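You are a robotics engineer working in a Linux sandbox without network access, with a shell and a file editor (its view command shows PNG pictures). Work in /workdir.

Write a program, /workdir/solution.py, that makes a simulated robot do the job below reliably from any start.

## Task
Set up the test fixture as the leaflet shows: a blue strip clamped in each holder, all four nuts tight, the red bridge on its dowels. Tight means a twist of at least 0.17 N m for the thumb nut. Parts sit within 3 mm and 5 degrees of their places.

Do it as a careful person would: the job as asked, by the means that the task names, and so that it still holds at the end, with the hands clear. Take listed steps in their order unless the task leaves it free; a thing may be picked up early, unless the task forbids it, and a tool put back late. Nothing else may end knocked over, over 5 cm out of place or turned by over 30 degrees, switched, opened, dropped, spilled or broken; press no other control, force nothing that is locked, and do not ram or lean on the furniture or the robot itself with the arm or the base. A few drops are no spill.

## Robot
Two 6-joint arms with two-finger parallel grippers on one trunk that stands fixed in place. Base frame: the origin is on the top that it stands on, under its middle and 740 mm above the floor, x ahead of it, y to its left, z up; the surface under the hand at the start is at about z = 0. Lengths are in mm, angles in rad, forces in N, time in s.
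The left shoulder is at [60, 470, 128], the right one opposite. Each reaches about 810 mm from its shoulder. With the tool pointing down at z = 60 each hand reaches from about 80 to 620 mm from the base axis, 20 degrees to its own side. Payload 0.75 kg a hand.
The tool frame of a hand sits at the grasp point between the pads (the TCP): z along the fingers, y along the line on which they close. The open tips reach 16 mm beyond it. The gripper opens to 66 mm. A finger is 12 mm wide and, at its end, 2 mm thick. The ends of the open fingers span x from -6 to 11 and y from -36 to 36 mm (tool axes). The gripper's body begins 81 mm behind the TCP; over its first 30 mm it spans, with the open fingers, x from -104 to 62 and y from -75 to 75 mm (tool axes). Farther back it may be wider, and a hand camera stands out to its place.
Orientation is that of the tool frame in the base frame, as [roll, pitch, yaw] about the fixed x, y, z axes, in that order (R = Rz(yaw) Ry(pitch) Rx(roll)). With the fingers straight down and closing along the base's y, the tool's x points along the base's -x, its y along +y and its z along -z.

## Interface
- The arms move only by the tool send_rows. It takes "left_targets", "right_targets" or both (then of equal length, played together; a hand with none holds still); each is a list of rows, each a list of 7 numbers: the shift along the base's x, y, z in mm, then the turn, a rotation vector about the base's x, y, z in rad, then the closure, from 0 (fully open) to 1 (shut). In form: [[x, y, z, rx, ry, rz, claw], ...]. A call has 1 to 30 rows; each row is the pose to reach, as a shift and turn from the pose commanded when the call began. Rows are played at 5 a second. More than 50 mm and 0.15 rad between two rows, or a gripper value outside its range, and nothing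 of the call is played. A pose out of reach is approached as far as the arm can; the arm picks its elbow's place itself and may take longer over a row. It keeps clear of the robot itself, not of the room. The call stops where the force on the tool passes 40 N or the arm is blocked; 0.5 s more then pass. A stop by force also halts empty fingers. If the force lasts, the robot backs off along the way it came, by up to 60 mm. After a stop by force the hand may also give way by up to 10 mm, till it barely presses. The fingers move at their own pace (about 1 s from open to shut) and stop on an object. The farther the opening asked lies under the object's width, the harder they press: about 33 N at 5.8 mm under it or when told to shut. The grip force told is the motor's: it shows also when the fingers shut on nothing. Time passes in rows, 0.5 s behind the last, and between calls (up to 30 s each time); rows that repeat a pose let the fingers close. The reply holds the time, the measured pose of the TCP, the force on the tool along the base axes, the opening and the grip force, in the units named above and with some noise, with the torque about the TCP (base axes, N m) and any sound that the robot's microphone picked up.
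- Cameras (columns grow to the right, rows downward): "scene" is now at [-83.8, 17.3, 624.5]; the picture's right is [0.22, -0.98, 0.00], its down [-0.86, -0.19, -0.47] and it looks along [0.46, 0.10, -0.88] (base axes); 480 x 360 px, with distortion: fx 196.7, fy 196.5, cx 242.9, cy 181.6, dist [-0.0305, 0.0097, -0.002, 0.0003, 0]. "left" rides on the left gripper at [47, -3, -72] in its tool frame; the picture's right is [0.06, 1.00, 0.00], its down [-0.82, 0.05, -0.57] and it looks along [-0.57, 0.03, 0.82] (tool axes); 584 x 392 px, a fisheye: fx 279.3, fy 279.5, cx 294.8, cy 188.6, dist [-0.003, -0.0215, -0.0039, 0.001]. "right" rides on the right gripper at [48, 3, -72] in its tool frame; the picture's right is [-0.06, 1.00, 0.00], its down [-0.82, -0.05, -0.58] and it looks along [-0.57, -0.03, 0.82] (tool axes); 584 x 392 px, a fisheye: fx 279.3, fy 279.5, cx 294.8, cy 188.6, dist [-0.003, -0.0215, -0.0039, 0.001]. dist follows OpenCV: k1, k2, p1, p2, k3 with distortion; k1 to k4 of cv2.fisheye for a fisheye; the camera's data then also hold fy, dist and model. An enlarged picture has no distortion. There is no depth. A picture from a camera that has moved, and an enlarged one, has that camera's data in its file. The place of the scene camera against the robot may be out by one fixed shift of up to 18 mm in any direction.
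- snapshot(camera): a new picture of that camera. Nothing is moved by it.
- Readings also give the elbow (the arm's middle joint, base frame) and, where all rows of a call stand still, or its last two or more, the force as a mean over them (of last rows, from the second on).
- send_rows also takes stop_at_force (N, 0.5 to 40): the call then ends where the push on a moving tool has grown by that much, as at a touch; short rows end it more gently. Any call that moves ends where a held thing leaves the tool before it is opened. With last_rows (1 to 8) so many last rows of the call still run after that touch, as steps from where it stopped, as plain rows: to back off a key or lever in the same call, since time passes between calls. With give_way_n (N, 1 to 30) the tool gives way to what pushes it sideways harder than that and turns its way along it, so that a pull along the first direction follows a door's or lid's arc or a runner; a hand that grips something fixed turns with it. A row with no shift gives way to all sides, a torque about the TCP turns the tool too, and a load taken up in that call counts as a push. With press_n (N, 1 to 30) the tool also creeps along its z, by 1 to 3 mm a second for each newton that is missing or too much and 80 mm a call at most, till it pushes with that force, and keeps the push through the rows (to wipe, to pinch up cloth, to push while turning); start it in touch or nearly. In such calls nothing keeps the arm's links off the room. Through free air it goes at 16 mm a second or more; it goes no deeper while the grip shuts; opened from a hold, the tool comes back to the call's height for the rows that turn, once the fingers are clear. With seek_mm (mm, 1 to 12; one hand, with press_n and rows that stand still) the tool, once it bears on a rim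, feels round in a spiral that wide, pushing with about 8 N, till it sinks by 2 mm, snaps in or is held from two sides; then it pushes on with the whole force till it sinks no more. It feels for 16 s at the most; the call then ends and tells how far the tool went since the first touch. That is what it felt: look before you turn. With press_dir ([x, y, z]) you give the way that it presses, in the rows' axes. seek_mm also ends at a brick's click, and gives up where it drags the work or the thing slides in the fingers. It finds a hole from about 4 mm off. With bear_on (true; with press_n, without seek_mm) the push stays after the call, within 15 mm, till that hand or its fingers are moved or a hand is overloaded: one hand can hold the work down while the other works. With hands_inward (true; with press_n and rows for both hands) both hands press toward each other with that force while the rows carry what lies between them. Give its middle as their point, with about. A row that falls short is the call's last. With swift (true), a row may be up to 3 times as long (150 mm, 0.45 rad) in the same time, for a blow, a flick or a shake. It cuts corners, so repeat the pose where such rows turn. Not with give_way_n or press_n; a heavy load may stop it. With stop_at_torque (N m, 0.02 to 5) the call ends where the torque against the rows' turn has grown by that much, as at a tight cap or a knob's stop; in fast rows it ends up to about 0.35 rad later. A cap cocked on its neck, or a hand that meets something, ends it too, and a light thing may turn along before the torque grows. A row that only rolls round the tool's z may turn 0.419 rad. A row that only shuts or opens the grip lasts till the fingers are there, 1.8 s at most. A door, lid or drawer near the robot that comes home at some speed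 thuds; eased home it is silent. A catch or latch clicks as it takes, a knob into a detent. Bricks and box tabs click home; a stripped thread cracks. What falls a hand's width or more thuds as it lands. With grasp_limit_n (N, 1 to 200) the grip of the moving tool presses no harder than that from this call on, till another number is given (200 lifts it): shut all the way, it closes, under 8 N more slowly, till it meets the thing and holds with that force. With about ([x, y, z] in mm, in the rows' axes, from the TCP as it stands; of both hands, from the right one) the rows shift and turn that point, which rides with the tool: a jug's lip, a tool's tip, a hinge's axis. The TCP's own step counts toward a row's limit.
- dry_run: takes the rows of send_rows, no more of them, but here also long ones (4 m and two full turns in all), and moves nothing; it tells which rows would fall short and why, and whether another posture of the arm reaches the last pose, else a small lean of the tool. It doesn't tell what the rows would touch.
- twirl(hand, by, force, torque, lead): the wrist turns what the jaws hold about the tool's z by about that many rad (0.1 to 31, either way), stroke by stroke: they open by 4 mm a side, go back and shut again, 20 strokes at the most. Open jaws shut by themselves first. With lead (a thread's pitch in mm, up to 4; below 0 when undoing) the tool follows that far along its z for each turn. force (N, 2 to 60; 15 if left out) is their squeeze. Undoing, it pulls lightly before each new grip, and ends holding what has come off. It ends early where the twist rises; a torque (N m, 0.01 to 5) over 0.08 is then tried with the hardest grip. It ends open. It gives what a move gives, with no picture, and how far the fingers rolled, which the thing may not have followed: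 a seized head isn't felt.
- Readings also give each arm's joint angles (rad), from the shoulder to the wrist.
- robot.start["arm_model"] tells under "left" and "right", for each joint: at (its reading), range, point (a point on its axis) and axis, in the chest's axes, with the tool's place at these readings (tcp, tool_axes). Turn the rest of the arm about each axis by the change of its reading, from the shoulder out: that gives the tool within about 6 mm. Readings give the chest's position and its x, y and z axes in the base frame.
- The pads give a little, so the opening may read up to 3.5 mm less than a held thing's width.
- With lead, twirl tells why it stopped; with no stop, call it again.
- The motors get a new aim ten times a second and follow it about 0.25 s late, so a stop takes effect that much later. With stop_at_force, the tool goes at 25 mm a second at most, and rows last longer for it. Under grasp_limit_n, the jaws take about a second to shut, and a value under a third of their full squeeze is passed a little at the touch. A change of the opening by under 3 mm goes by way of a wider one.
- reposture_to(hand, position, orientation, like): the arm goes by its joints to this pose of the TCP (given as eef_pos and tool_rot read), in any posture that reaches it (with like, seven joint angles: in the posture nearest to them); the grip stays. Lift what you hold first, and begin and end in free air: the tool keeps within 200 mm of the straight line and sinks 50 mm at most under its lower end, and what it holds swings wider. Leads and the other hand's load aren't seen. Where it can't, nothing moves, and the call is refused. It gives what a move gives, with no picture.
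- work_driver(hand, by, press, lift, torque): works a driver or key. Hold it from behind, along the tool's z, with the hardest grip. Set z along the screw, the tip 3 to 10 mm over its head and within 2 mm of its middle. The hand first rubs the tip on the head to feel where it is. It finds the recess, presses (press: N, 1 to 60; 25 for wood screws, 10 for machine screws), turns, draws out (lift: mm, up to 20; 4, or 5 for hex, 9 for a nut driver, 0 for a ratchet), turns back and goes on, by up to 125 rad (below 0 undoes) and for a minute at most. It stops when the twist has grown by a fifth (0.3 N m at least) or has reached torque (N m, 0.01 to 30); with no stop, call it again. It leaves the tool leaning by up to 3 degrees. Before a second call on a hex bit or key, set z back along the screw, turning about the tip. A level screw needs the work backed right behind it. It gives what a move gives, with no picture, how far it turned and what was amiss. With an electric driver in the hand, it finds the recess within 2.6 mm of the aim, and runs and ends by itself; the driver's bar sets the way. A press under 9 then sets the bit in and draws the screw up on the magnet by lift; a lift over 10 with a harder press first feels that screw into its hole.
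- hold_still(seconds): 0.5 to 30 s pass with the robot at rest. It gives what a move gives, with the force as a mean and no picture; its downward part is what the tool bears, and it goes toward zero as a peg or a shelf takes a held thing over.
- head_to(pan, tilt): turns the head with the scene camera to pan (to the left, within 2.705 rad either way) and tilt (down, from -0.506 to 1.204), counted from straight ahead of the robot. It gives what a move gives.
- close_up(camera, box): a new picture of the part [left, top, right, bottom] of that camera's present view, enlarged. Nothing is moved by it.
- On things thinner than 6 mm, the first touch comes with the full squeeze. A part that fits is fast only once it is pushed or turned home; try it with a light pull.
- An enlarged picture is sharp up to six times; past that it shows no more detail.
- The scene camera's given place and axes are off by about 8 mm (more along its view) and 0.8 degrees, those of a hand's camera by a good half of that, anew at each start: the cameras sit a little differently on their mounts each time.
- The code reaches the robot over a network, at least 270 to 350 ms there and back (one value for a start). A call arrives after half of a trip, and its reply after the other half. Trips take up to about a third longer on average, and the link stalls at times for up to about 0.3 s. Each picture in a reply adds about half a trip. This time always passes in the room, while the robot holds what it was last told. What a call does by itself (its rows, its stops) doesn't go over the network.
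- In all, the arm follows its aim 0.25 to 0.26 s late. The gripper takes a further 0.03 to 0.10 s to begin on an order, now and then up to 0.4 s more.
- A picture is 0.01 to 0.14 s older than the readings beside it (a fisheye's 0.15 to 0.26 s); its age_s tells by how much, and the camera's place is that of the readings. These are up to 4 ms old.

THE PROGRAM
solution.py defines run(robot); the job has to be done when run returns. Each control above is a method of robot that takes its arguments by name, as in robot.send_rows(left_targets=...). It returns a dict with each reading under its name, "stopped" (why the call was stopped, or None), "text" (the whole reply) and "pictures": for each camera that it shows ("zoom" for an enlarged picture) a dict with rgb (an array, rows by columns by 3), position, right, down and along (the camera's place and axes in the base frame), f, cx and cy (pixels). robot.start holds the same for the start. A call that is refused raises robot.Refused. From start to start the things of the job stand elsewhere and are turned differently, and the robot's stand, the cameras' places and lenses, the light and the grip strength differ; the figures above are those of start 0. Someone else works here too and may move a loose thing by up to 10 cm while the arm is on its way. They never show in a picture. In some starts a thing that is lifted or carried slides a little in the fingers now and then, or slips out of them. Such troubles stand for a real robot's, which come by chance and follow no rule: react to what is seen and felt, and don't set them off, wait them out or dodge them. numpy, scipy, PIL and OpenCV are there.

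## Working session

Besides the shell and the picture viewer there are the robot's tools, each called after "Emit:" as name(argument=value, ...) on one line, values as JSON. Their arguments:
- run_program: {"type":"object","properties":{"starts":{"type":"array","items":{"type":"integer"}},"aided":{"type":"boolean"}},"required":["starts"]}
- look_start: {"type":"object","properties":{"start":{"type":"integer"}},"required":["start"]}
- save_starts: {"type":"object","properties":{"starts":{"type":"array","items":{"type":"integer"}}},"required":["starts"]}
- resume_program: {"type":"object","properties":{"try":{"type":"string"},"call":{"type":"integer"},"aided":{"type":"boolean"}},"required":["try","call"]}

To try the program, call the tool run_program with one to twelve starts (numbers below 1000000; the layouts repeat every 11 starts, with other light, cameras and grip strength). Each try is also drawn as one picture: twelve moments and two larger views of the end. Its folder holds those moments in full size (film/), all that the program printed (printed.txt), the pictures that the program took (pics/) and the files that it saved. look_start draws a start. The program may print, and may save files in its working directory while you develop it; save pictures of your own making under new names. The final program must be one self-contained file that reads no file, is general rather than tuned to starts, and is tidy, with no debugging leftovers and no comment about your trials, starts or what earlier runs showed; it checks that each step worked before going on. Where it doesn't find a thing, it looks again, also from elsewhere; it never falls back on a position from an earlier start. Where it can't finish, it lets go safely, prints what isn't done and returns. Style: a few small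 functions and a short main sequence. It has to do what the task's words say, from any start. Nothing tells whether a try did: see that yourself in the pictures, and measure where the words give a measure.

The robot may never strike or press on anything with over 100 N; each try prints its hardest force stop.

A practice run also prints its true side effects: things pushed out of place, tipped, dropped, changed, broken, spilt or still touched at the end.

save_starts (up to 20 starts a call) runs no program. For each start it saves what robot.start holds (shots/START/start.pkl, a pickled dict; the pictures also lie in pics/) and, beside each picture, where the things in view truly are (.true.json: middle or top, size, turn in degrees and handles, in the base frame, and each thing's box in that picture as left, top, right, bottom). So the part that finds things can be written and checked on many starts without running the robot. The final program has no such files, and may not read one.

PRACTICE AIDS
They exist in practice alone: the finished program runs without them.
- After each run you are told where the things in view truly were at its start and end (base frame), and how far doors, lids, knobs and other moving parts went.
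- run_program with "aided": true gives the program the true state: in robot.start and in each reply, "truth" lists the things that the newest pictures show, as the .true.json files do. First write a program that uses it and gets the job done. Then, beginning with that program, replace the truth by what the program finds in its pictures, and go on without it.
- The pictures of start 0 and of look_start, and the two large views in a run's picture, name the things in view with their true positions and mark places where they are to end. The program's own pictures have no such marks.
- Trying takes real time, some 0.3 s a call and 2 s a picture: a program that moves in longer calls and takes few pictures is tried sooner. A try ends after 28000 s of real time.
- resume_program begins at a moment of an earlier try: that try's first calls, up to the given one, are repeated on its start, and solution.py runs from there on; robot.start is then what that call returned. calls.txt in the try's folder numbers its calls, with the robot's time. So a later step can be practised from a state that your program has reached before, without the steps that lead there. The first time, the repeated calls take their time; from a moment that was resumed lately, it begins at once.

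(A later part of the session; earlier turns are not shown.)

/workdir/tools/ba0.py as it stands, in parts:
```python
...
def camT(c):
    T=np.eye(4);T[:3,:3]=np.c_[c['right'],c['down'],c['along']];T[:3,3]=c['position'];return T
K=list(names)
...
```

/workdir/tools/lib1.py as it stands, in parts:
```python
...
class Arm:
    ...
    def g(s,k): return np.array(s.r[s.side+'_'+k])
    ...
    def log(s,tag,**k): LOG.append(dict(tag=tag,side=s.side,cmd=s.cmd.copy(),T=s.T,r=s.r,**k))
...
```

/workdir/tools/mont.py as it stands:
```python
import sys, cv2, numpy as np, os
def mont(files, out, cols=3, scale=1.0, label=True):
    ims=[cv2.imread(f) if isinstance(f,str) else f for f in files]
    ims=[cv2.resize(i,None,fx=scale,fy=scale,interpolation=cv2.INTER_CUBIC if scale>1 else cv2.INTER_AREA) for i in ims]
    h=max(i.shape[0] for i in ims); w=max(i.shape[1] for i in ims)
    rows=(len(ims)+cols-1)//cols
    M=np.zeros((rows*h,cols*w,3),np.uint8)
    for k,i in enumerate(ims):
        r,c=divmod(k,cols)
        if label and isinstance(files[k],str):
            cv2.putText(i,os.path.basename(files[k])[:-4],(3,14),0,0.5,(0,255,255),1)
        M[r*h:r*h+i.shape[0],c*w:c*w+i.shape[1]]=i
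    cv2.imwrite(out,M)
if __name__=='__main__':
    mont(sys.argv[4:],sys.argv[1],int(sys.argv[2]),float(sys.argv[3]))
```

View /workdir/tmp/a.png

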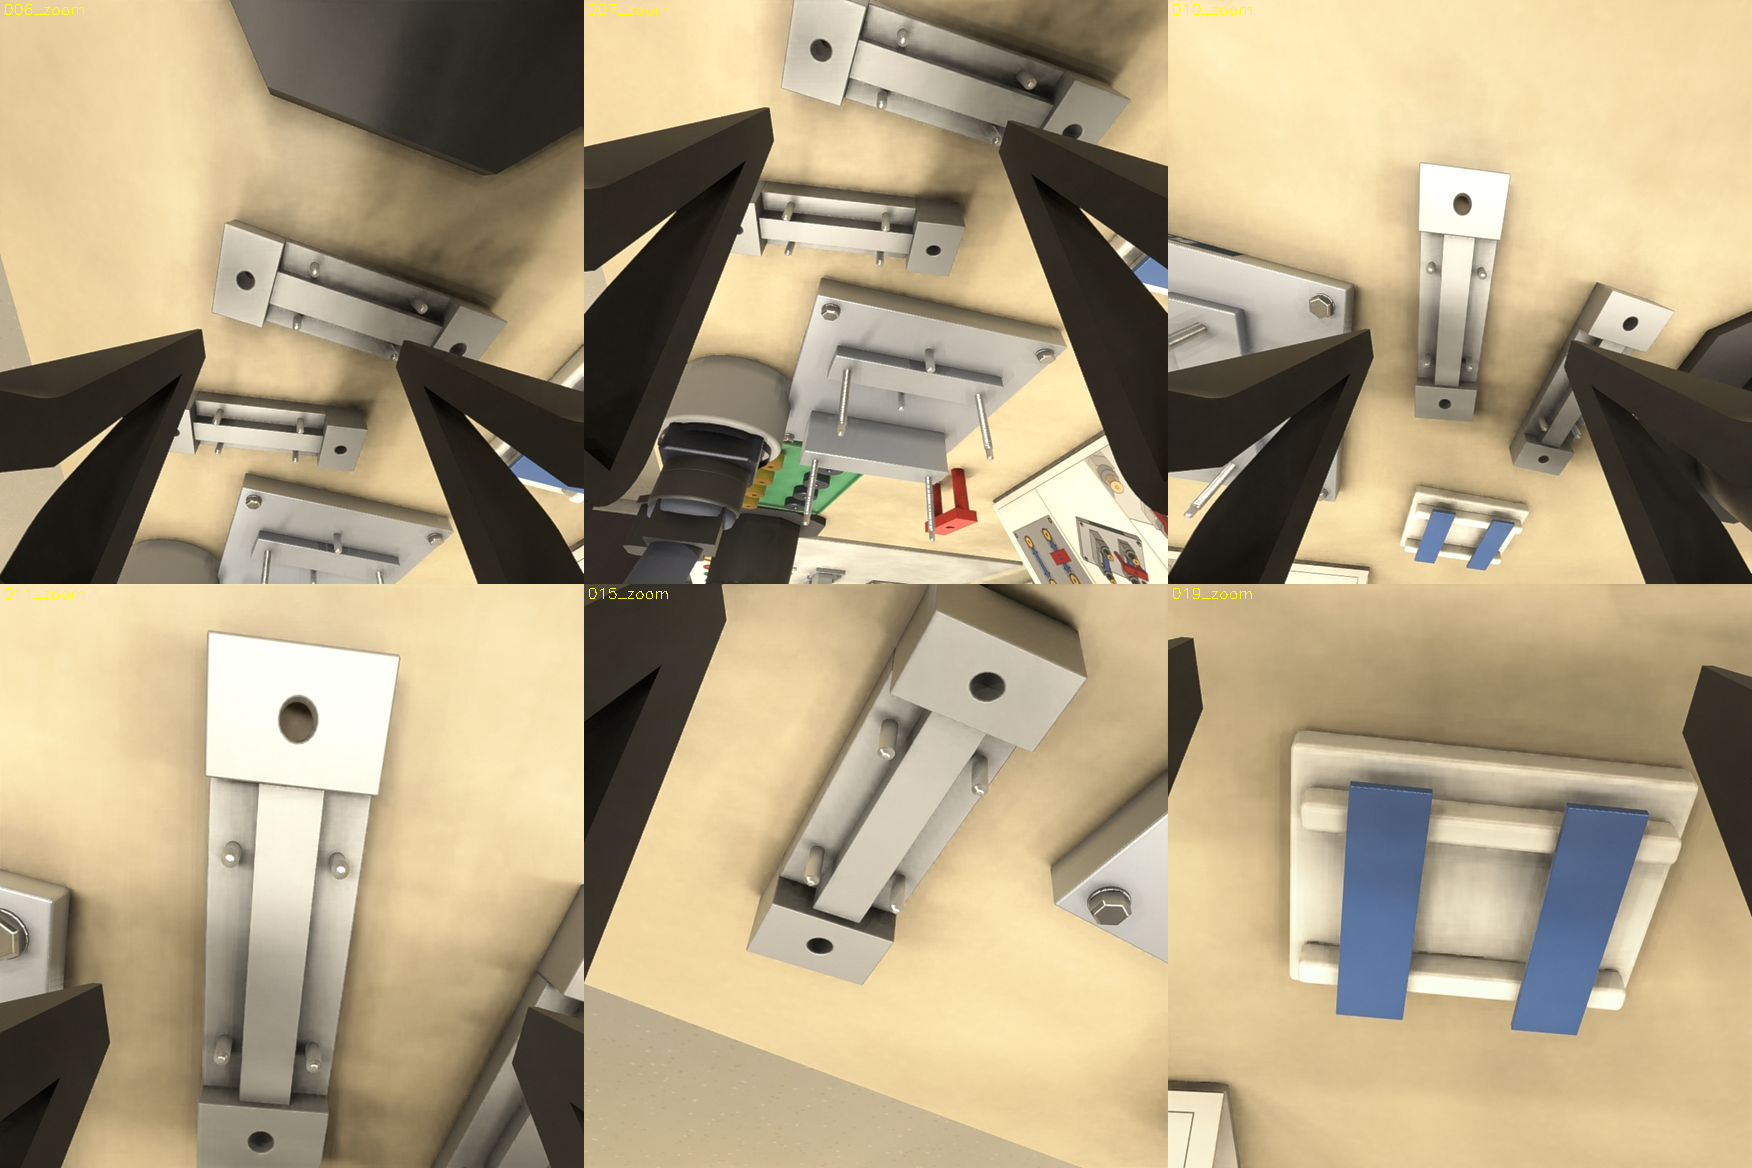

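View /workdir/tmp/b.png

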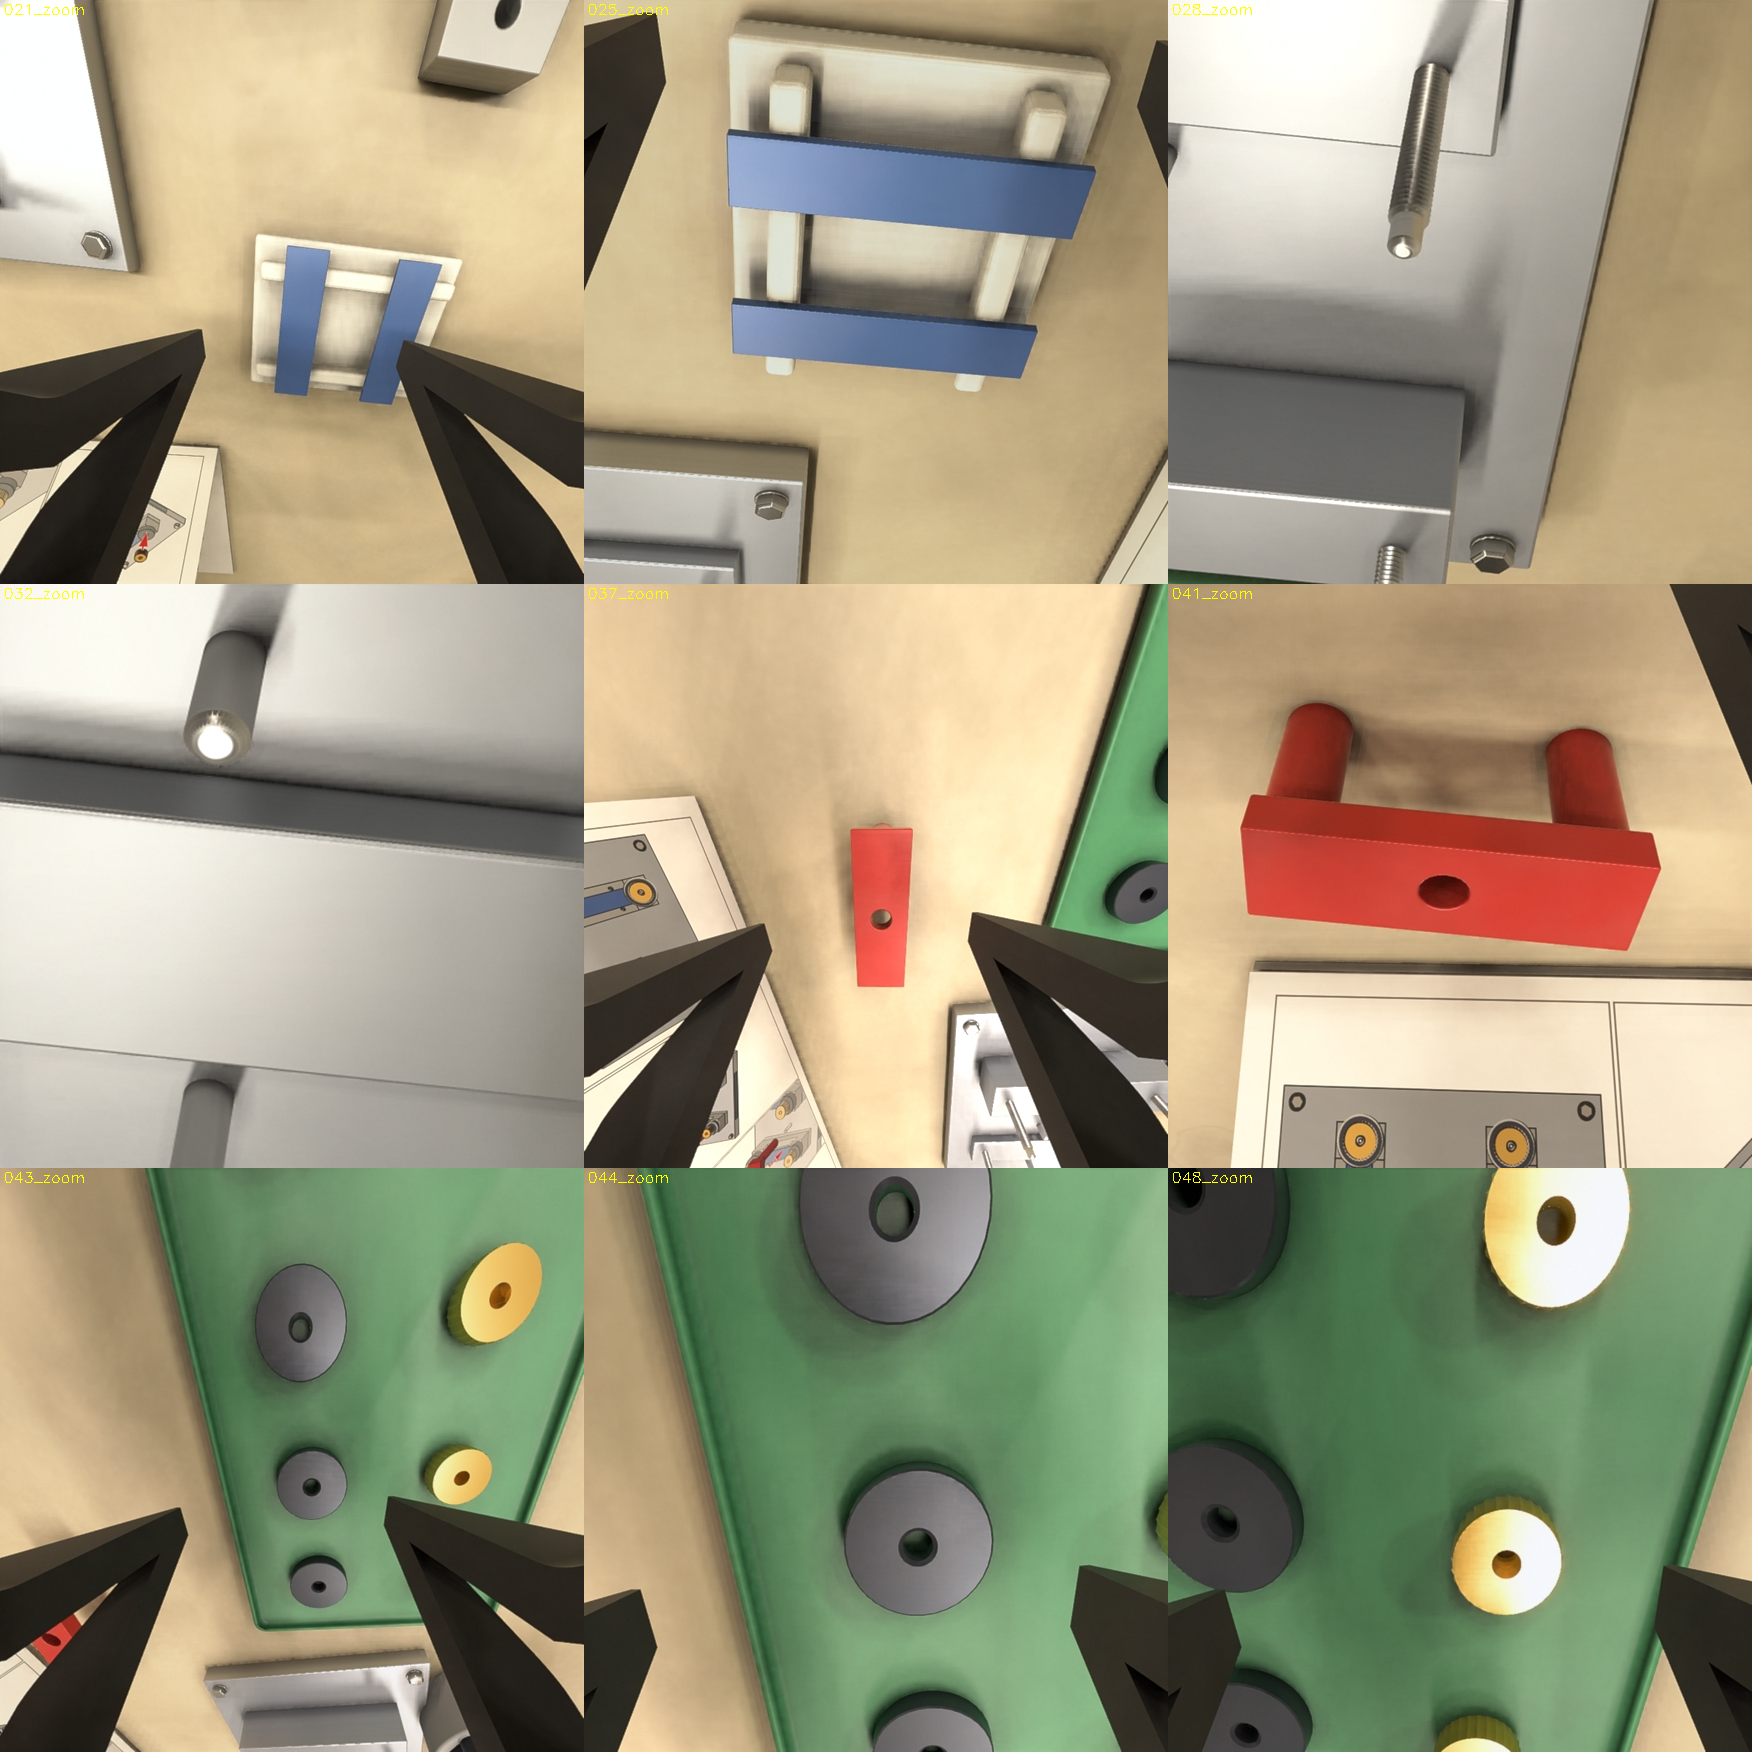

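```bash
cd /workdir; cat > tools/vis0.py <<'EOF'
import numpy as np, cv2
from numpy.linalg import inv, norm
from scipy.spatial.transform import Rotation as Rot
def pose(p=(0,0,0),w=(0,0,0)):
    T=np.eye(4);T[:3,:3]=Rot.from_rotvec(w).as_matrix();T[:3,3]=p;return T
def apply(T,P): return np.asarray(P)@T[:3,:3].T+T[:3,3]
def twist(T): return np.r_[T[:3,3],Rot.from_matrix(T[:3,:3]).as_rotvec()]
def unit(v): return v/(norm(v,axis=-1,keepdims=True)+1e-12)
class Solid:
    def __init__(s,lo,hi,hole=False,counts=None):
        lo,hi=np.array(lo,float),np.array(hi,float); n=len(lo); nxt=np.roll(np.arange(n),-1)
        mid=(lo.mean(0)+hi.mean(0))/2
        N=unit(np.vstack([np.cross(hi[nxt]-lo,hi-lo[nxt]),[[0,0,1]]*2])); A=np.vstack([lo,lo[0],hi[0]])
        N*=np.sign(((A-mid)*N).sum(1))[:,None]
        s.N,s.D=N,(N*A).sum(1); s.hole=hole
        E=[(hi[i],hi[nxt[i]],i,n+1,0) for i in range(n)]
        if not hole: E+=[(lo[i],lo[nxt[i]],i,n,0) for i in range(n)]+[(lo[i],hi[i],i,(i-1)%n,n>6) for i in range(n)]
        s.counts=counts or [max(1,int(norm(e[1]-e[0])/1.5)) for e in E]
        R=np.array([[*(a+(b-a)*(k+.5)/m),*unit(b-a),f,g,sm,norm(b-a)/m] for (a,b,f,g,sm),m in zip(E,s.counts) for k in range(m)])
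        s.P,s.Tn,s.F,s.smooth,s.len=R[:,:3],R[:,3:6],R[:,6:8].astype(int),R[:,8]>0,R[:,9]
    def facing(s,eye):
        f=(s.N@eye>s.D)[s.F]
        return f[:,1] if s.hole else np.where(s.smooth,f[:,0]!=f[:,1],f.any(1))
    def hides(s,eye,P):
        if s.hole: return np.zeros(len(P),bool)
        num=s.D-.15-s.N@eye; den=(P-eye)@s.N.T+1e-9; t=num/den
        return np.where(den<0,t,0).max(1)<np.where(den>0,t,1).min(1).clip(max=1)
def box(x,y,z0,z1,l,w,**k):
    c=np.array([[1,1],[-1,1],[-1,-1],[1,-1]])*[l/2,w/2]+[x,y]; return (np.c_[c,[z0]*4],np.c_[c,[z1]*4],False)
def rod(x,y,z0,z1,d,hole=False,n=None):
    n=n or (16 if d<14 else 48); a=np.arange(n)*2*np.pi/n; c=np.c_[np.cos(a),np.sin(a)]*d/2/np.cos(np.pi/n)**.7+[x,y]
    return (np.c_[c,[z0]*n],np.c_[c,[z1]*n],hole)
def build(spec,like=None): return [Solid(*a,counts=like[i].counts if like else None) for i,a in enumerate(spec)]
class View:
    def __init__(s,c):
        s.rgb=c['rgb']; s.f=c['f']; s.c=np.array([c['cx'],c['cy']]); s.T=np.eye(4); s.T[:3,:3]=Rot.from_matrix(np.c_[c['right'],c['down'],c['along']]).as_matrix(); s.T[:3,3]=c['position']
        I=np.log(cv2.GaussianBlur(s.rgb.astype(np.float32),(0,0),.8)+40)
        Z=((cv2.Scharr(I,-1,1,0)+1j*cv2.Scharr(I,-1,0,1))**2).mean(2)/32**2
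        Z=Z/(cv2.dilate(abs(Z),np.ones((5,5)))+.015**2)
        s.Z=np.dstack([Z.real,Z.imag]).astype(np.float32); s.size=np.array(s.rgb.shape[1::-1])
    def px(s,P): return s.f*P[...,:2]/np.maximum(P[...,2:],1)+s.c
    def resp(s,uv,n,blur=0):
        Z=cv2.GaussianBlur(s.Z,(0,0),blur) if blur else s.Z
        z=cv2.remap(Z,uv.astype(np.float32),None,cv2.INTER_LINEAR)
        return z[...,0]*(n[:,0]**2-n[:,1]**2)+z[...,1]*2*n[:,0]*n[:,1]
def visible(v,model,T,others=()):
    eye=inv(T)[:3,3]
    P=np.vstack([s.P for s in model]); Tn=np.vstack([s.Tn for s in model]); Ln=np.concatenate([s.len for s in model]); idx=np.flatnonzero(np.concatenate([s.facing(eye) for s in model]))
    C=apply(T,P[idx]); uv=v.px(C); idx=idx[(C[:,2]>20)&(uv>3).all(1)&(uv<v.size-4).all(1)]
    for m,M in [(model,T),*others]:
        e=inv(M)[:3,3]; Q=apply(inv(M)@T,P[idx]); idx=idx[~np.any([s.hides(e,Q) for s in m],0)]
    return P[idx],Tn[idx]*Ln[idx,None],idx
def linear(v,T,P,Tn):
    uv=v.px(apply(T,P)); t=(v.px(apply(T,P+Tn*.1))-uv)*10; w=np.minimum(norm(t,axis=1)/3,1); n=unit(t[:,::-1]*[1,-1])
    J=np.stack([((v.px(apply(T@pose(d[:3],d[3:]),P))-uv)*n).sum(1)/1e-4 for d in np.eye(6)*1e-4],1)
    return uv,n,J,w
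def search(v,model,T,L,others=(),n=1500):
    rng=np.random.default_rng(0); P,Tn,_=visible(v,model,T,others); k=max(1,len(P)//300); P,Tn=P[::k],Tn[::k]
    _,nr,J,w=linear(v,T,P,Tn); X=rng.normal(size=(n,6))@L.T
    for blur in (8,6,5,4,3,3,2,2):
        C=apply(T,np.einsum('kij,nj->kni',Rot.from_rotvec(X[:,3:]).as_matrix(),P)+X[:,None,:3])
        sc=v.resp(v.px(C),nr,blur).clip(0,.8/blur)@w; best=X[np.argsort(-sc)[:n//30]]
        X=np.repeat(best,30,0)+rng.multivariate_normal(np.zeros(6),np.cov(best.T)*.3+L@L.T*1e-4*blur,n)*rng.uniform(0,1.3,(n,1)); X[:len(best)]=best
    return best[0]
def match(E,S,d,sig):
    W=E*np.exp(-.5*((S[:,None]-d)/sig)**2); tot=W.sum(0)+1e-9
    return (W*S[:,None]).sum(0)/tot,tot/(tot+.5)
def fit(v,model,T0,L,others=(),x=None,sigs=(4,2.5,1.5,1,1)):
    x=np.zeros(6) if x is None else x.copy(); A0=inv(L@L.T)
    for sig in sigs:
        T=T0@pose(x[:3],x[3:]); P,Tn,idx=visible(v,model,T,others); uv,n,J,w=linear(v,T,P,Tn)
        S=np.arange(-4*sig,4*sig+.1,.5); E=v.resp(uv+S[:,None,None]*n,n).clip(0)**2*.5; dx=np.zeros(6)
        for i in range(15):
            m,c=match(E,S,J@dx,sig); c=c*w/sig**2
            A=J.T@(J*c[:,None])+A0; dx=np.linalg.solve(A,J.T@(c*m)-A0@x)
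        x=twist(pose(x[:3],x[3:])@pose(dx[:3],dx[3:]))
    return T0@pose(x[:3],x[3:]),dict(score=c.sum()/w.sum(),n=w.sum(),idx=idx,q=uv+m[:,None]*n,nr=n,c=c,cov=inv(A),rms=np.sqrt((c*(m-J@dx)**2).sum()/c.sum()))
def draw(v,items,scale=1):
    im=cv2.resize(v.rgb[...,::-1],None,fx=scale,fy=scale,interpolation=cv2.INTER_CUBIC).copy()
    for i,(m,T) in enumerate(items):
        P,_,_=visible(v,m,T,[o for j,o in enumerate(items) if j!=i])
        for u in np.round((v.px(apply(T,P))+.5)*scale-.5).astype(int): im[u[1],u[0]]=[(0,0,255),(0,255,0),(255,0,255),(255,255,0)][i%4]
    return im
G=dict(pl=168,pw=234,pz=12,al=122,aw=33,ly=52,hy=-57.5,lz=18,hz=41,sh=32,sd=6,th=38,td=4.5,dy=30.5,dz=24,dd=6,bx=72,by=105,bd=12,bz=13.5)
def fixture(g):
    return [box(0,0,0,g['pz'],g['pl'],g['pw'])]+[s for y,z in((g['ly'],g['lz']),(g['hy'],g['hz'])) for s in [box(0,y,g['pz'],z,g['al'],g['aw'])]+[rod(x,y,z+a,z+b,d) for x in(50,-50) for a,b,d in((0,g['sh'],g['sd']),(g['sh'],g['th'],g['td']))]]+[rod(0,g['ly']+s*g['dy'],g['pz'],g['dz'],g['dd']) for s in(1,-1)]+[rod(a*g['bx'],b*g['by'],g['pz'],g['bz'],g['bd']) for a in(1,-1) for b in(1,-1)]
FG=dict(x0=-6,x1=6,t=2,X0=-22,X1=16,Y0=3,Y1=35,tip=16)
def fingers(gap,g=FG):
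    return [([[g['X1'],s*(gap/2+g['Y0']),-34],[g['X0'],s*(gap/2+g['Y0']),-34],[g['X0'],s*(gap/2+g['Y1']),-34],[g['X1'],s*(gap/2+g['Y1']),-34]],
             [[g['x1'],s*gap/2,g['tip']],[g['x0'],s*gap/2,g['tip']],[g['x0'],s*(gap/2+g['t']),g['tip']],[g['x1'],s*(gap/2+g['t']),g['tip']]],False) for s in(1,-1)]
def spread(T,mm,rad,about=(0,0,0)):
    "twist sqrt-covariance in the part frame: turns about a point given in part frame"
    L=np.diag(np.r_[np.ones(3)*mm,np.ones(3)*rad]); L[:3,3:]=np.cross(about,L[3:,3:].T).T; return L
EOF
cat > tools/t1.py <<'EOF'
import sys; sys.path.insert(0,'tools')
from vis0 import *
from mont import mont
import pickle,time
np.set_printoptions(precision=2,suppress=True,linewidth=200)
M=build(fixture(G)); FI=build(fingers(66)); ims=[]; out={}
for s,p,y in((0,[128,36,0],0),(1,[140,15,0],np.pi),(4,[130,30,0],0),(8,[130,20,0],np.pi)):
    D=pickle.load(open(f'runs/004_start{s}/log.pkl','rb'));L=D['log']
    v=View(L[0]['pic']); T=inv(v.T)@pose(p,[0,0,y]); S=spread(T,[20,20,12],[.01,.01,.07]); t=time.time()
    x=search(v,M,T,S); T,i=fit(v,M,T,S,x=x); F=v.T@T; print(s,twist(F),i['score'],i['rms'],time.time()-t)
    ims.append(draw(v,[(M,T)])); res=[(0,T)]
    F=pose([*F[:2,3],0],[0,0,np.arctan2(F[1,0],F[0,0])]); last={}
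    for k,l in enumerate(L):
        if l['tag']!='pic' or 'model' in l['pic']: continue
        v=View(l['pic']); first=l['side'] not in last; C=last.get(l['side'],np.eye(4)); 
        tcp=l['T'][:3,3]
        T0=inv(pose(tcp)@C@pose(-tcp)@v.T)@F; S=spread(T0,8 if first else 5,.04 if first else .015,apply(inv(F),tcp)); o=[(FI,inv(v.T)@l['T'])]
        x=search(v,M,T0,S,o); T,i=fit(v,M,T0,S,o,x=x); C=pose(-tcp)@F@inv(T)@inv(v.T)@pose(tcp)
        if i['score']>.3: last[l['side']]=C; res.append((k,T))
        print(' ',k,l['side'],tcp,twist(C)*[1,1,1,57.3,57.3,57.3],round(i['score'],2),round(i['rms'],2))
        if first: ims.append(draw(v,[(M,T),*o]))
    out[s]=res
pickle.dump(out,open('tmp/fits.pkl','wb'))
mont(ims[:9],'tmp/a.png',3,1)
EOF
python3 tools/t1.py
```

```text
0 [126.95  36.72 -10.89   0.01   0.     0.01] 0.4416004610269382 0.4693784610346345 0.4002351760864258
  7 left [170.3  53.1 163.4] [ -4.68 -17.16   1.28  -1.19   2.01   3.12] 0.46 0.33
  10 left [151.    3.2 162.4] [ -2.47 -15.03   1.54  -1.22   2.26   2.96] 0.46 0.34
  13 left [159.   59.5 157.5] [ -6.85 -17.94   1.27  -1.24   2.08   3.19] 0.48 0.29
  16 left [141.   70.8 102.4] [ -3.65 -15.5    1.26  -1.25   2.13   3.53] 0.47 0.44
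  19 left [140.9 -35.4 102.2] [ -1.9  -14.92   1.79  -1.34   2.38   3.17] 0.45 0.52
  22 left [188.2   1.5  93. ] [ -8.05 -16.03   1.07  -1.67   2.51   3.21] 0.45 0.52
  25 left [130.8  61.9  96.7] [ -6.94 -18.9    1.22  -1.06   2.07   3.51] 0.43 0.43
  28 left [178.5 -27.6 103.2] [ -5.48 -16.84   1.28  -1.8    2.1    3.19] 0.49 0.37
  31 left [109.3   2.   93.7] [ -2.53 -15.76   1.57  -1.18   2.21   3.37] 0.45 0.46
  34 left [149.8   3.  101.5] [ -2.51 -12.98   1.63  -1.4    2.34   3.35] 0.4 0.39
  37 left [149.5   3.2 101.7] [ -3.45 -16.79   1.78  -1.43   2.22   3.27] 0.43 0.47
  82 right [169.8 -53.  163.5] [  2.58 -11.47  -0.61  -0.06  -0.34   0.48] 0.48 0.37
  85 right [150.6  -2.5 162.5] [  0.09 -15.27  -1.07   0.08  -0.13   0.45] 0.48 0.37
  88 right [158.8 -59.9 157. ] [ 2.15 -7.89 -1.31  0.25 -0.24  0.45] 0.45 0.38
  91 right [140.5  67.3 101.9] [ -0.89 -15.6   -1.23   0.2   -0.07   0.42] 0.48 0.43
  94 right [138.8 -41.3  96.4] [  0.45 -15.08  -1.58   0.16   0.01   0.58] 0.44 0.54
  97 right [187.3  -2.8 102.6] [-2.17 -5.73 -1.39  0.12  0.13  0.29] 0.47 0.44
  100 right [130.3 -61.1  96.9] [ 2.18 -8.02 -1.68  0.37 -0.1   0.48] 0.43 0.42
  103 right [178.7  24.7 103.6] [ 0.52 -8.44 -0.82  0.17 -0.23  0.32] 0.51 0.37
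  106 right [163.3  20.9  92.6] [  1.42 -11.48  -0.92  -0.02  -0.26   0.37] 0.43 0.47
  109 right [201.   20.5  94.5] [  0.08 -13.89  -0.98  -0.24  -0.06   0.38] 0.48 0.47
  112 right [202.   21.5  89. ] [ 1.52 -7.9  -1.35  0.12  0.43  0.33] 0.5 0.38
1 [118.1  -19.95   9.84  -0.01   0.02   3.13] 0.45938291107145823 0.3285694687103989 0.4137539863586426
  7 left [168.1  53.6 164.5] [  0.58 -24.05  -6.41   0.91  -2.18  -3.02] 0.47 0.38
  10 left [150.6   1.9 164. ] [ -0.14 -24.85  -6.62   0.77  -2.78  -2.77] 0.48 0.36
  13 left [159.3  59.6 157.3] [  0.84 -22.59  -6.69   1.11  -1.99  -3.05] 0.48 0.35
  16 left [141.1  71.3 101.9] [  1.61 -24.79  -6.62   0.92  -2.47  -3.58] 0.49 0.47
  19 left [141.2 -35.8 101.8] [ -0.66 -24.38  -7.03   0.56  -2.78  -3.  ] 0.5 0.39
  22 left [188.1   1.9  92. ] [ -0.18 -21.6   -6.63   1.65  -1.95  -3.16] 0.43 0.52
  25 left [135.   61.7  97.8] [  0.38 -22.32  -6.49   1.    -2.04  -3.5 ] 0.48 0.39
  28 left [179.1 -25.8 101.2] [ -1.38 -22.32  -7.09   0.88  -1.92  -3.02] 0.5 0.45
  31 left [111.6   1.9  93.9] [  0.13 -24.51  -6.81   0.63  -3.06  -3.41] 0.47 0.46
  34 left [148.    3.  101.7] [  1.11 -24.54  -6.73   0.82  -3.01  -3.34] 0.46 0.42
  37 left [148.2   2.5 102.3] [ -1.37 -23.99  -6.75   0.88  -2.57  -3.25] 0.45 0.46
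  82 right [170.3 -53.8 160.2] [ -5.29 -17.4    1.71   2.54  -0.34  -3.56] 0.47 0.35
  85 right [148.9  -2.3 160.9] [ -6.83 -17.43   2.13   2.71  -0.47  -3.48] 0.48 0.36
  88 right [158.8 -58.8 157.1] [ -5.4  -14.73   1.23   2.28  -0.55  -3.54] 0.47 0.37
  91 right [140.7  66.6 100.4] [ -6.73 -16.87   2.3    2.71  -0.6   -3.59] 0.46 0.44
  94 right [139.3 -40.7  96.5] [ -7.41 -16.34   2.09   2.44  -0.69  -3.47] 0.46 0.4
  97 right [187.3  -2.8 101.6] [ -6.36 -12.23   2.44   1.71  -1.17  -3.47] 0.46 0.49
  100 right [129.4 -62.5  98. ] [ -5.98 -12.93   1.65   1.97  -0.7   -3.56] 0.46 0.44
  103 right [178.9  25.  101.5] [ -4.04 -14.33   1.67   2.27  -0.39  -3.42] 0.48 0.49
  106 right [112.1  -2.1  93.4] [ -7.39 -16.73   2.09   2.71  -0.64  -3.47] 0.45 0.49
  109 right [148.9  -3.8  98.7] [ -8.95 -17.     2.42   2.78  -0.82  -3.46] 0.44 0.42
  112 right [149.6  -3.   99.5] [ -5.56 -15.46   2.49   2.17  -0.4   -3.48] 0.44 0.48
4 [136.53  44.37   1.65   0.    -0.     0.  ] 0.4540879446172178 0.4153753815909724 0.3837594985961914
  7 left [168.9  52.6 163.3] [  1.67 -11.87  -2.61  -1.39   2.86   1.28] 0.48 0.33
  10 left [151.5   2.3 163.5] [  4.68 -10.16  -2.75  -1.58   3.09   1.06] 0.46 0.34
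  13 left [159.1  59.4 157.9] [-1.08 -9.71 -2.69 -1.22  2.83  1.4 ] 0.49 0.3
  16 left [141.5  70.8 101.9] [  4.37 -10.37  -2.86  -1.56   2.91   1.97] 0.47 0.45
  19 left [140.8 -37.1 102.6] [ 5.81 -9.96 -2.81 -1.59  3.22  1.37] 0.46 0.51
  22 left [159.7   6.8  94.3] [-0.99 -7.73 -2.56 -1.44  2.72  1.56] 0.49 0.46
  25 left [102.5  68.8  91.4] [  0.24 -10.96  -2.19  -0.98   2.93   2.05] 0.42 0.48
  28 left [148.7 -16.   94.7] [  1.44 -10.3   -1.68  -1.67   2.96   1.48] 0.48 0.4
  31 left [81.5  8.2 88.7] [ 6.96 -9.26 -2.22 -1.3   3.24  1.87] 0.39 0.46
  34 left [119.5  10.3  88.6] [ 7.42 -5.89 -2.62 -1.77  2.86  1.84] 0.46 0.41
  37 left [119.9  10.2  96.2] [  4.49 -10.73  -2.12  -1.62   3.02   1.84] 0.45 0.43
  82 right [170.5 -52.4 164. ] [14.89 -2.16 -4.8  -2.93 -2.37  1.61] 0.5 0.33
  85 right [151.2  -1.7 163.1] [16.77 -3.92 -5.29 -2.31 -2.41  1.32] 0.48 0.41
  88 right [159.2 -59.4 156.9] [11.77 -3.14 -5.33 -2.94 -2.81  1.73] 0.46 0.46
  91 right [140.9  67.7 102.9] [16.2  -4.96 -6.08 -1.91 -2.63  1.23] 0.47 0.44
  94 right [138.3 -40.   97.6] [17.75 -4.7  -5.71 -1.96 -2.13  2.29] 0.45 0.54
  97 right [188.2  -2.1 102.4] [ 8.59 -6.23 -5.84 -2.95 -2.93  1.72] 0.49 0.46
  100 right [129.6 -61.9  97.9] [12.09 -3.21 -6.17 -2.61 -2.66  2.26] 0.44 0.43
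  103 right [178.3  27.3 100.3] [10.33 -3.67 -5.78 -2.97 -2.88  1.5 ] 0.52 0.37
  106 right [109.8  -2.1  94.1] [17.55 -4.12 -5.64 -2.25 -2.35  2.01] 0.45 0.48
  109 right [150.1  -3.6 102.7] [18.02 -7.28 -5.5  -2.06 -2.31  1.85] 0.46 0.43
  112 right [150.1  -2.9 103.2] [15.02 -2.83 -5.65 -2.62 -2.22  2.01] 0.44 0.4
8 [121.57  10.05  -5.92  -0.01   0.02  -3.13] 0.4413800727162908 0.3113531713139065 0.39253735542297363
  7 left [169.3  53.1 163.7] [ 7.17 11.84 -0.77  0.96 -1.08 -1.47] 0.46 0.39
  10 left [151.1   2.8 162.7] [ 6.98 13.22 -1.04  1.19 -1.48 -1.43] 0.49 0.39
  13 left [159.4  59.5 157.5] [ 6.18  9.96 -0.85  0.81 -0.71 -1.52] 0.49 0.37
  16 left [140.1  71.6 101.3] [ 6.87 12.98 -0.55  1.38 -1.44 -1.75] 0.45 0.47
  19 left [140.8 -36.6 101.9] [ 7.5  13.68 -1.11  1.14 -1.53 -1.44] 0.47 0.37
  22 left [188.5   1.1  93.1] [ 4.43  9.85 -0.38  1.28 -0.45 -1.5 ] 0.41 0.53
  25 left [130.9  61.7  97.9] [ 6.48  9.97 -0.49  0.83 -0.89 -1.66] 0.46 0.4
  28 left [131.3  56.7  99. ] [ 6.86 10.18 -0.69  0.81 -0.8  -1.66] 0.45 0.4
  31 left [65.2 85.6 96.8] [ 7.94 12.73 -1.31  1.43 -1.47 -2.53] 0.41 0.56
  34 left [101.6  86.2  96.6] [ 6.51 13.78  0.09  1.39 -1.11 -2.01] 0.48 0.4
  37 left [102.4  88.8 101.2] [ 7.63 11.63 -1.15  0.84 -1.36 -1.86] 0.44 0.4
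  82 right [169.2 -54.  163.1] [ 5.85 15.8  -8.27  0.8   0.98  0.33] 0.45 0.36
  85 right [150.1  -2.7 163.2] [ 7.37 10.41 -7.89  0.39  0.87  0.52] 0.44 0.41
  88 right [160.  -59.8 157.4] [-0.7  19.11 -8.41  0.7   1.22  0.33] 0.46 0.4
  91 right [139.9  67.1 101. ] [ 7.74  9.53 -8.02  0.56  0.74  0.45] 0.42 0.41
  94 right [139.8 -41.8  95.9] [ 8.43 10.76 -7.92  0.08  0.85  0.07] 0.45 0.37
  97 right [188.4  -2.7 103.1] [-7.86 17.03 -7.34  0.31  0.63  0.3 ] 0.43 0.51
  100 right [130.2 -62.1  98. ] [-0.56 19.73 -8.31  0.31  0.88  0.09] 0.44 0.43
  103 right [178.4  26.6 101.4] [-0.62 18.93 -8.25  0.68  1.18  0.39] 0.45 0.49
  106 right [111.1  -1.6  93.8] [ 8.03  9.93 -7.99  0.28  0.89  0.33] 0.45 0.48
  109 right [148.9  -3.3 100.1] [ 5.7   4.29 -7.75  0.39  0.77  0.29] 0.42 0.48
  112 right [149.1  -2.5 100.4] [ 5.84 16.45 -7.92  0.24  0.84  0.26] 0.46 0.45
```

View /workdir/tmp/a.png

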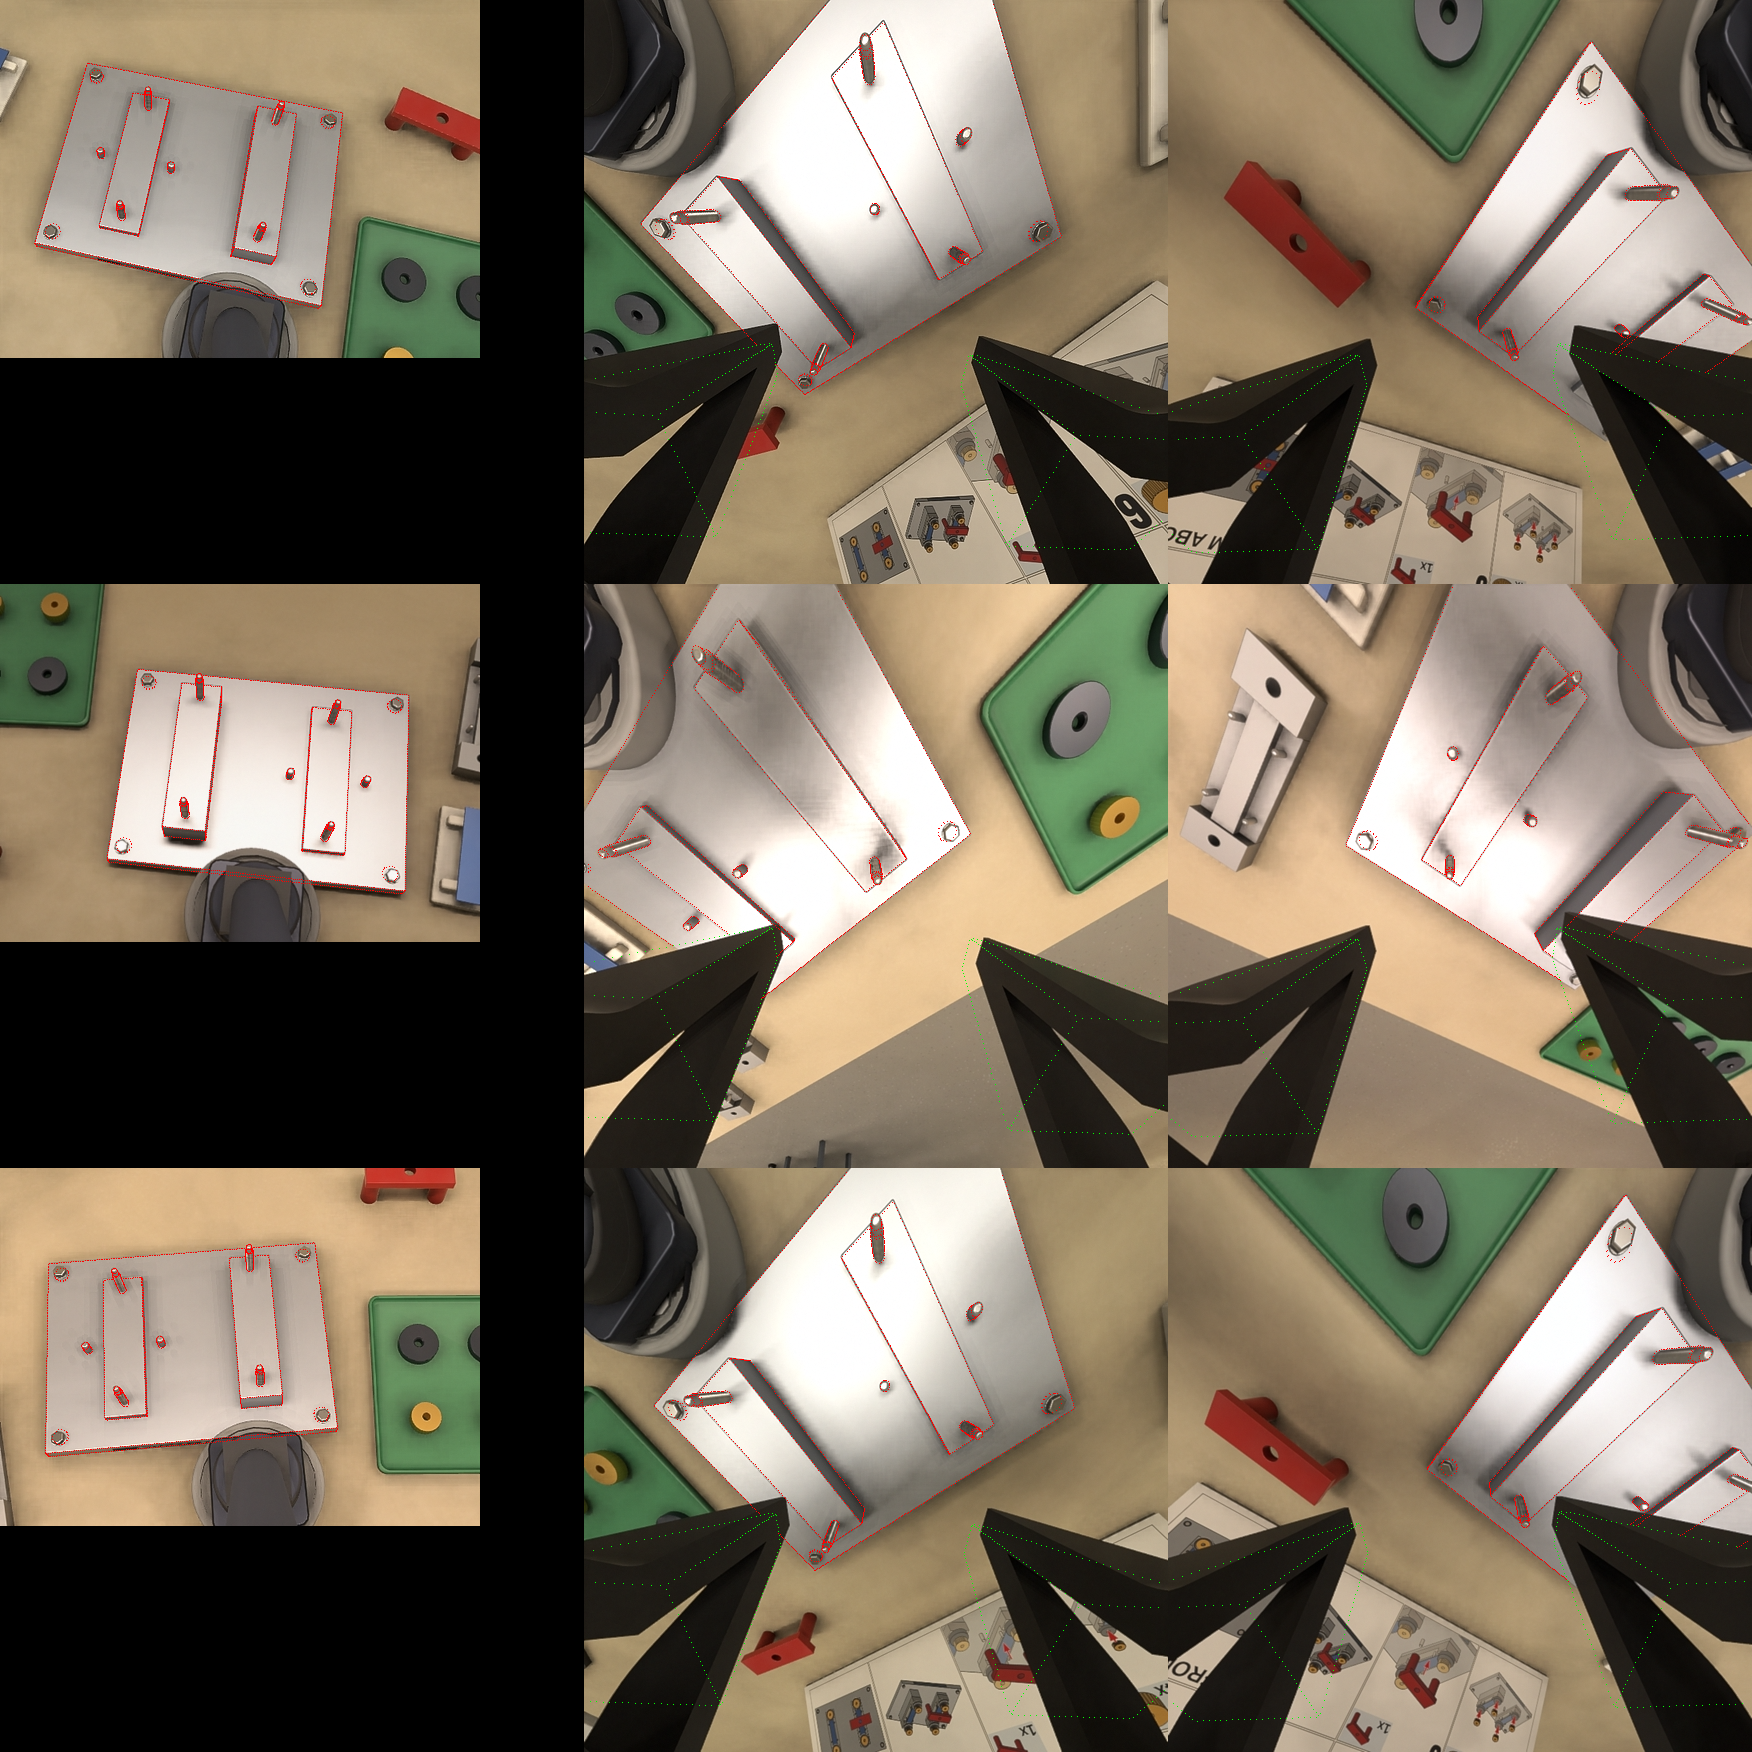

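```bash
cd /workdir; cat > tools/dims.py <<'EOF'
from vis0 import *
def refine_dims(spec,g,free,obs,iters=5,sigs=(1.5,1,.8),prior=3.):
    "obs: list of [view,T,others]"
    g=dict(g)
    for it in range(iters):
        M=build(spec(g)); allP=lambda m:np.vstack([s.P for s in m]); P0=allP(M)
        dP=[(allP(build(spec({**g,k:g[k]+.01}),M))-P0)/.01 for k in free]
        A=np.eye(len(free))/prior**2; b=np.zeros(len(free)); sc=[]
        for o in obs:
            v,T,oth=o[:3]; S=spread(T,3,.03) if len(o)<4 else o[3]; T,i=fit(v,M,T,S,oth,sigs=sigs); o[1]=T; P=P0[i['idx']]; n=i['nr']; c=i['c']
            uv=v.px(apply(T,P)); r=((i['q']-uv)*n).sum(1)
            Jp=np.stack([((v.px(apply(T@pose(d[:3],d[3:]),P))-uv)*n).sum(1)/1e-4 for d in np.eye(6)*1e-4],1)
            Jg=np.stack([((v.px(apply(T,P+d[i['idx']]*.01))-uv)*n).sum(1)/.01 for d in dP],1)
            App=Jp.T@(Jp*c[:,None])+inv(S@S.T); Apg=Jp.T@(Jg*c[:,None])
            A+=Jg.T@(Jg*c[:,None])-Apg.T@np.linalg.solve(App,Apg); b+=Jg.T@(c*r)-Apg.T@np.linalg.solve(App,Jp.T@(c*r)); sc.append((i['score'],i['rms']))
        d=np.linalg.solve(A,b)*1.3
        for k,x in zip(free,d): g[k]+=x
        print(np.mean(sc,0).round(3),{k:round(float(g[k]),2) for k in free}) if it in(0,iters-2,iters-1) else 0
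    return g
EOF
cat > tools/t2.py <<'EOF'
import sys; sys.path.insert(0,'tools')
from dims import *
from mont import mont
import pickle
fits=pickle.load(open('tmp/fits.pkl','rb')); obs=[]; key=[]
FI=build(fingers(62,dict(FG,x1=12,X1=24,t=8,Y1=40)))
for s,res in fits.items():
    L=pickle.load(open(f'runs/004_start{s}/log.pkl','rb'))['log']
    for k,T in res:
        v=View(L[k]['pic']); obs.append([v,T,[(FI,inv(v.T)@L[k]['T'])] if k else []]); key.append((s,k))
g=refine_dims(fixture,G,list(G),obs,iters=8)
pickle.dump((g,key,[o[1] for o in obs]),open('tmp/fits2.pkl','wb'))
M=build(fixture(g))
mont([draw(obs[i][0],[(M,obs[i][1])],2)[:800,200:1100] for i in(4,7,27,30)],'tmp/a.png',2)
EOF
time python3 tools/t2.py
```

```text
[0.694 0.341] {'pl': 168.63, 'pw': 234.54, 'pz': 11.39, 'al': 122.46, 'aw': 32.96, 'ly': 51.98, 'hy': -57.76, 'lz': 18.2, 'hz': 40.85, 'sh': 32.33, 'sd': 5.78, 'th': 38.26, 'td': 4.65, 'dy': 30.75, 'dz': 24.4, 'dd': 5.78, 'bx': 72.4, 'by': 105.28, 'bd': 11.92, 'bz': 13.05}
[0.733 0.288] {'pl': 169.32, 'pw': 235.23, 'pz': 1.96, 'al': 122.99, 'aw': 32.96, 'ly': 51.93, 'hy': -58.01, 'lz': 9.6, 'hz': 31.82, 'sh': 33.03, 'sd': 5.65, 'th': 38.85, 'td': 4.79, 'dy': 31.02, 'dz': 16.52, 'dd': 5.55, 'bx': 73.66, 'by': 106.04, 'bd': 11.48, 'bz': 3.77}
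[0.736 0.283] {'pl': 169.32, 'pw': 235.22, 'pz': 0.81, 'al': 122.98, 'aw': 32.96, 'ly': 51.92, 'hy': -58.01, 'lz': 8.45, 'hz': 30.66, 'sh': 33.05, 'sd': 5.65, 'th': 38.86, 'td': 4.79, 'dy': 31.01, 'dz': 15.39, 'dd': 5.54, 'bx': 73.8, 'by': 106.19, 'bd': 11.45, 'bz': 2.47}
real	0m26.862s
user	0m26.491s
sys	0m0.469s
```

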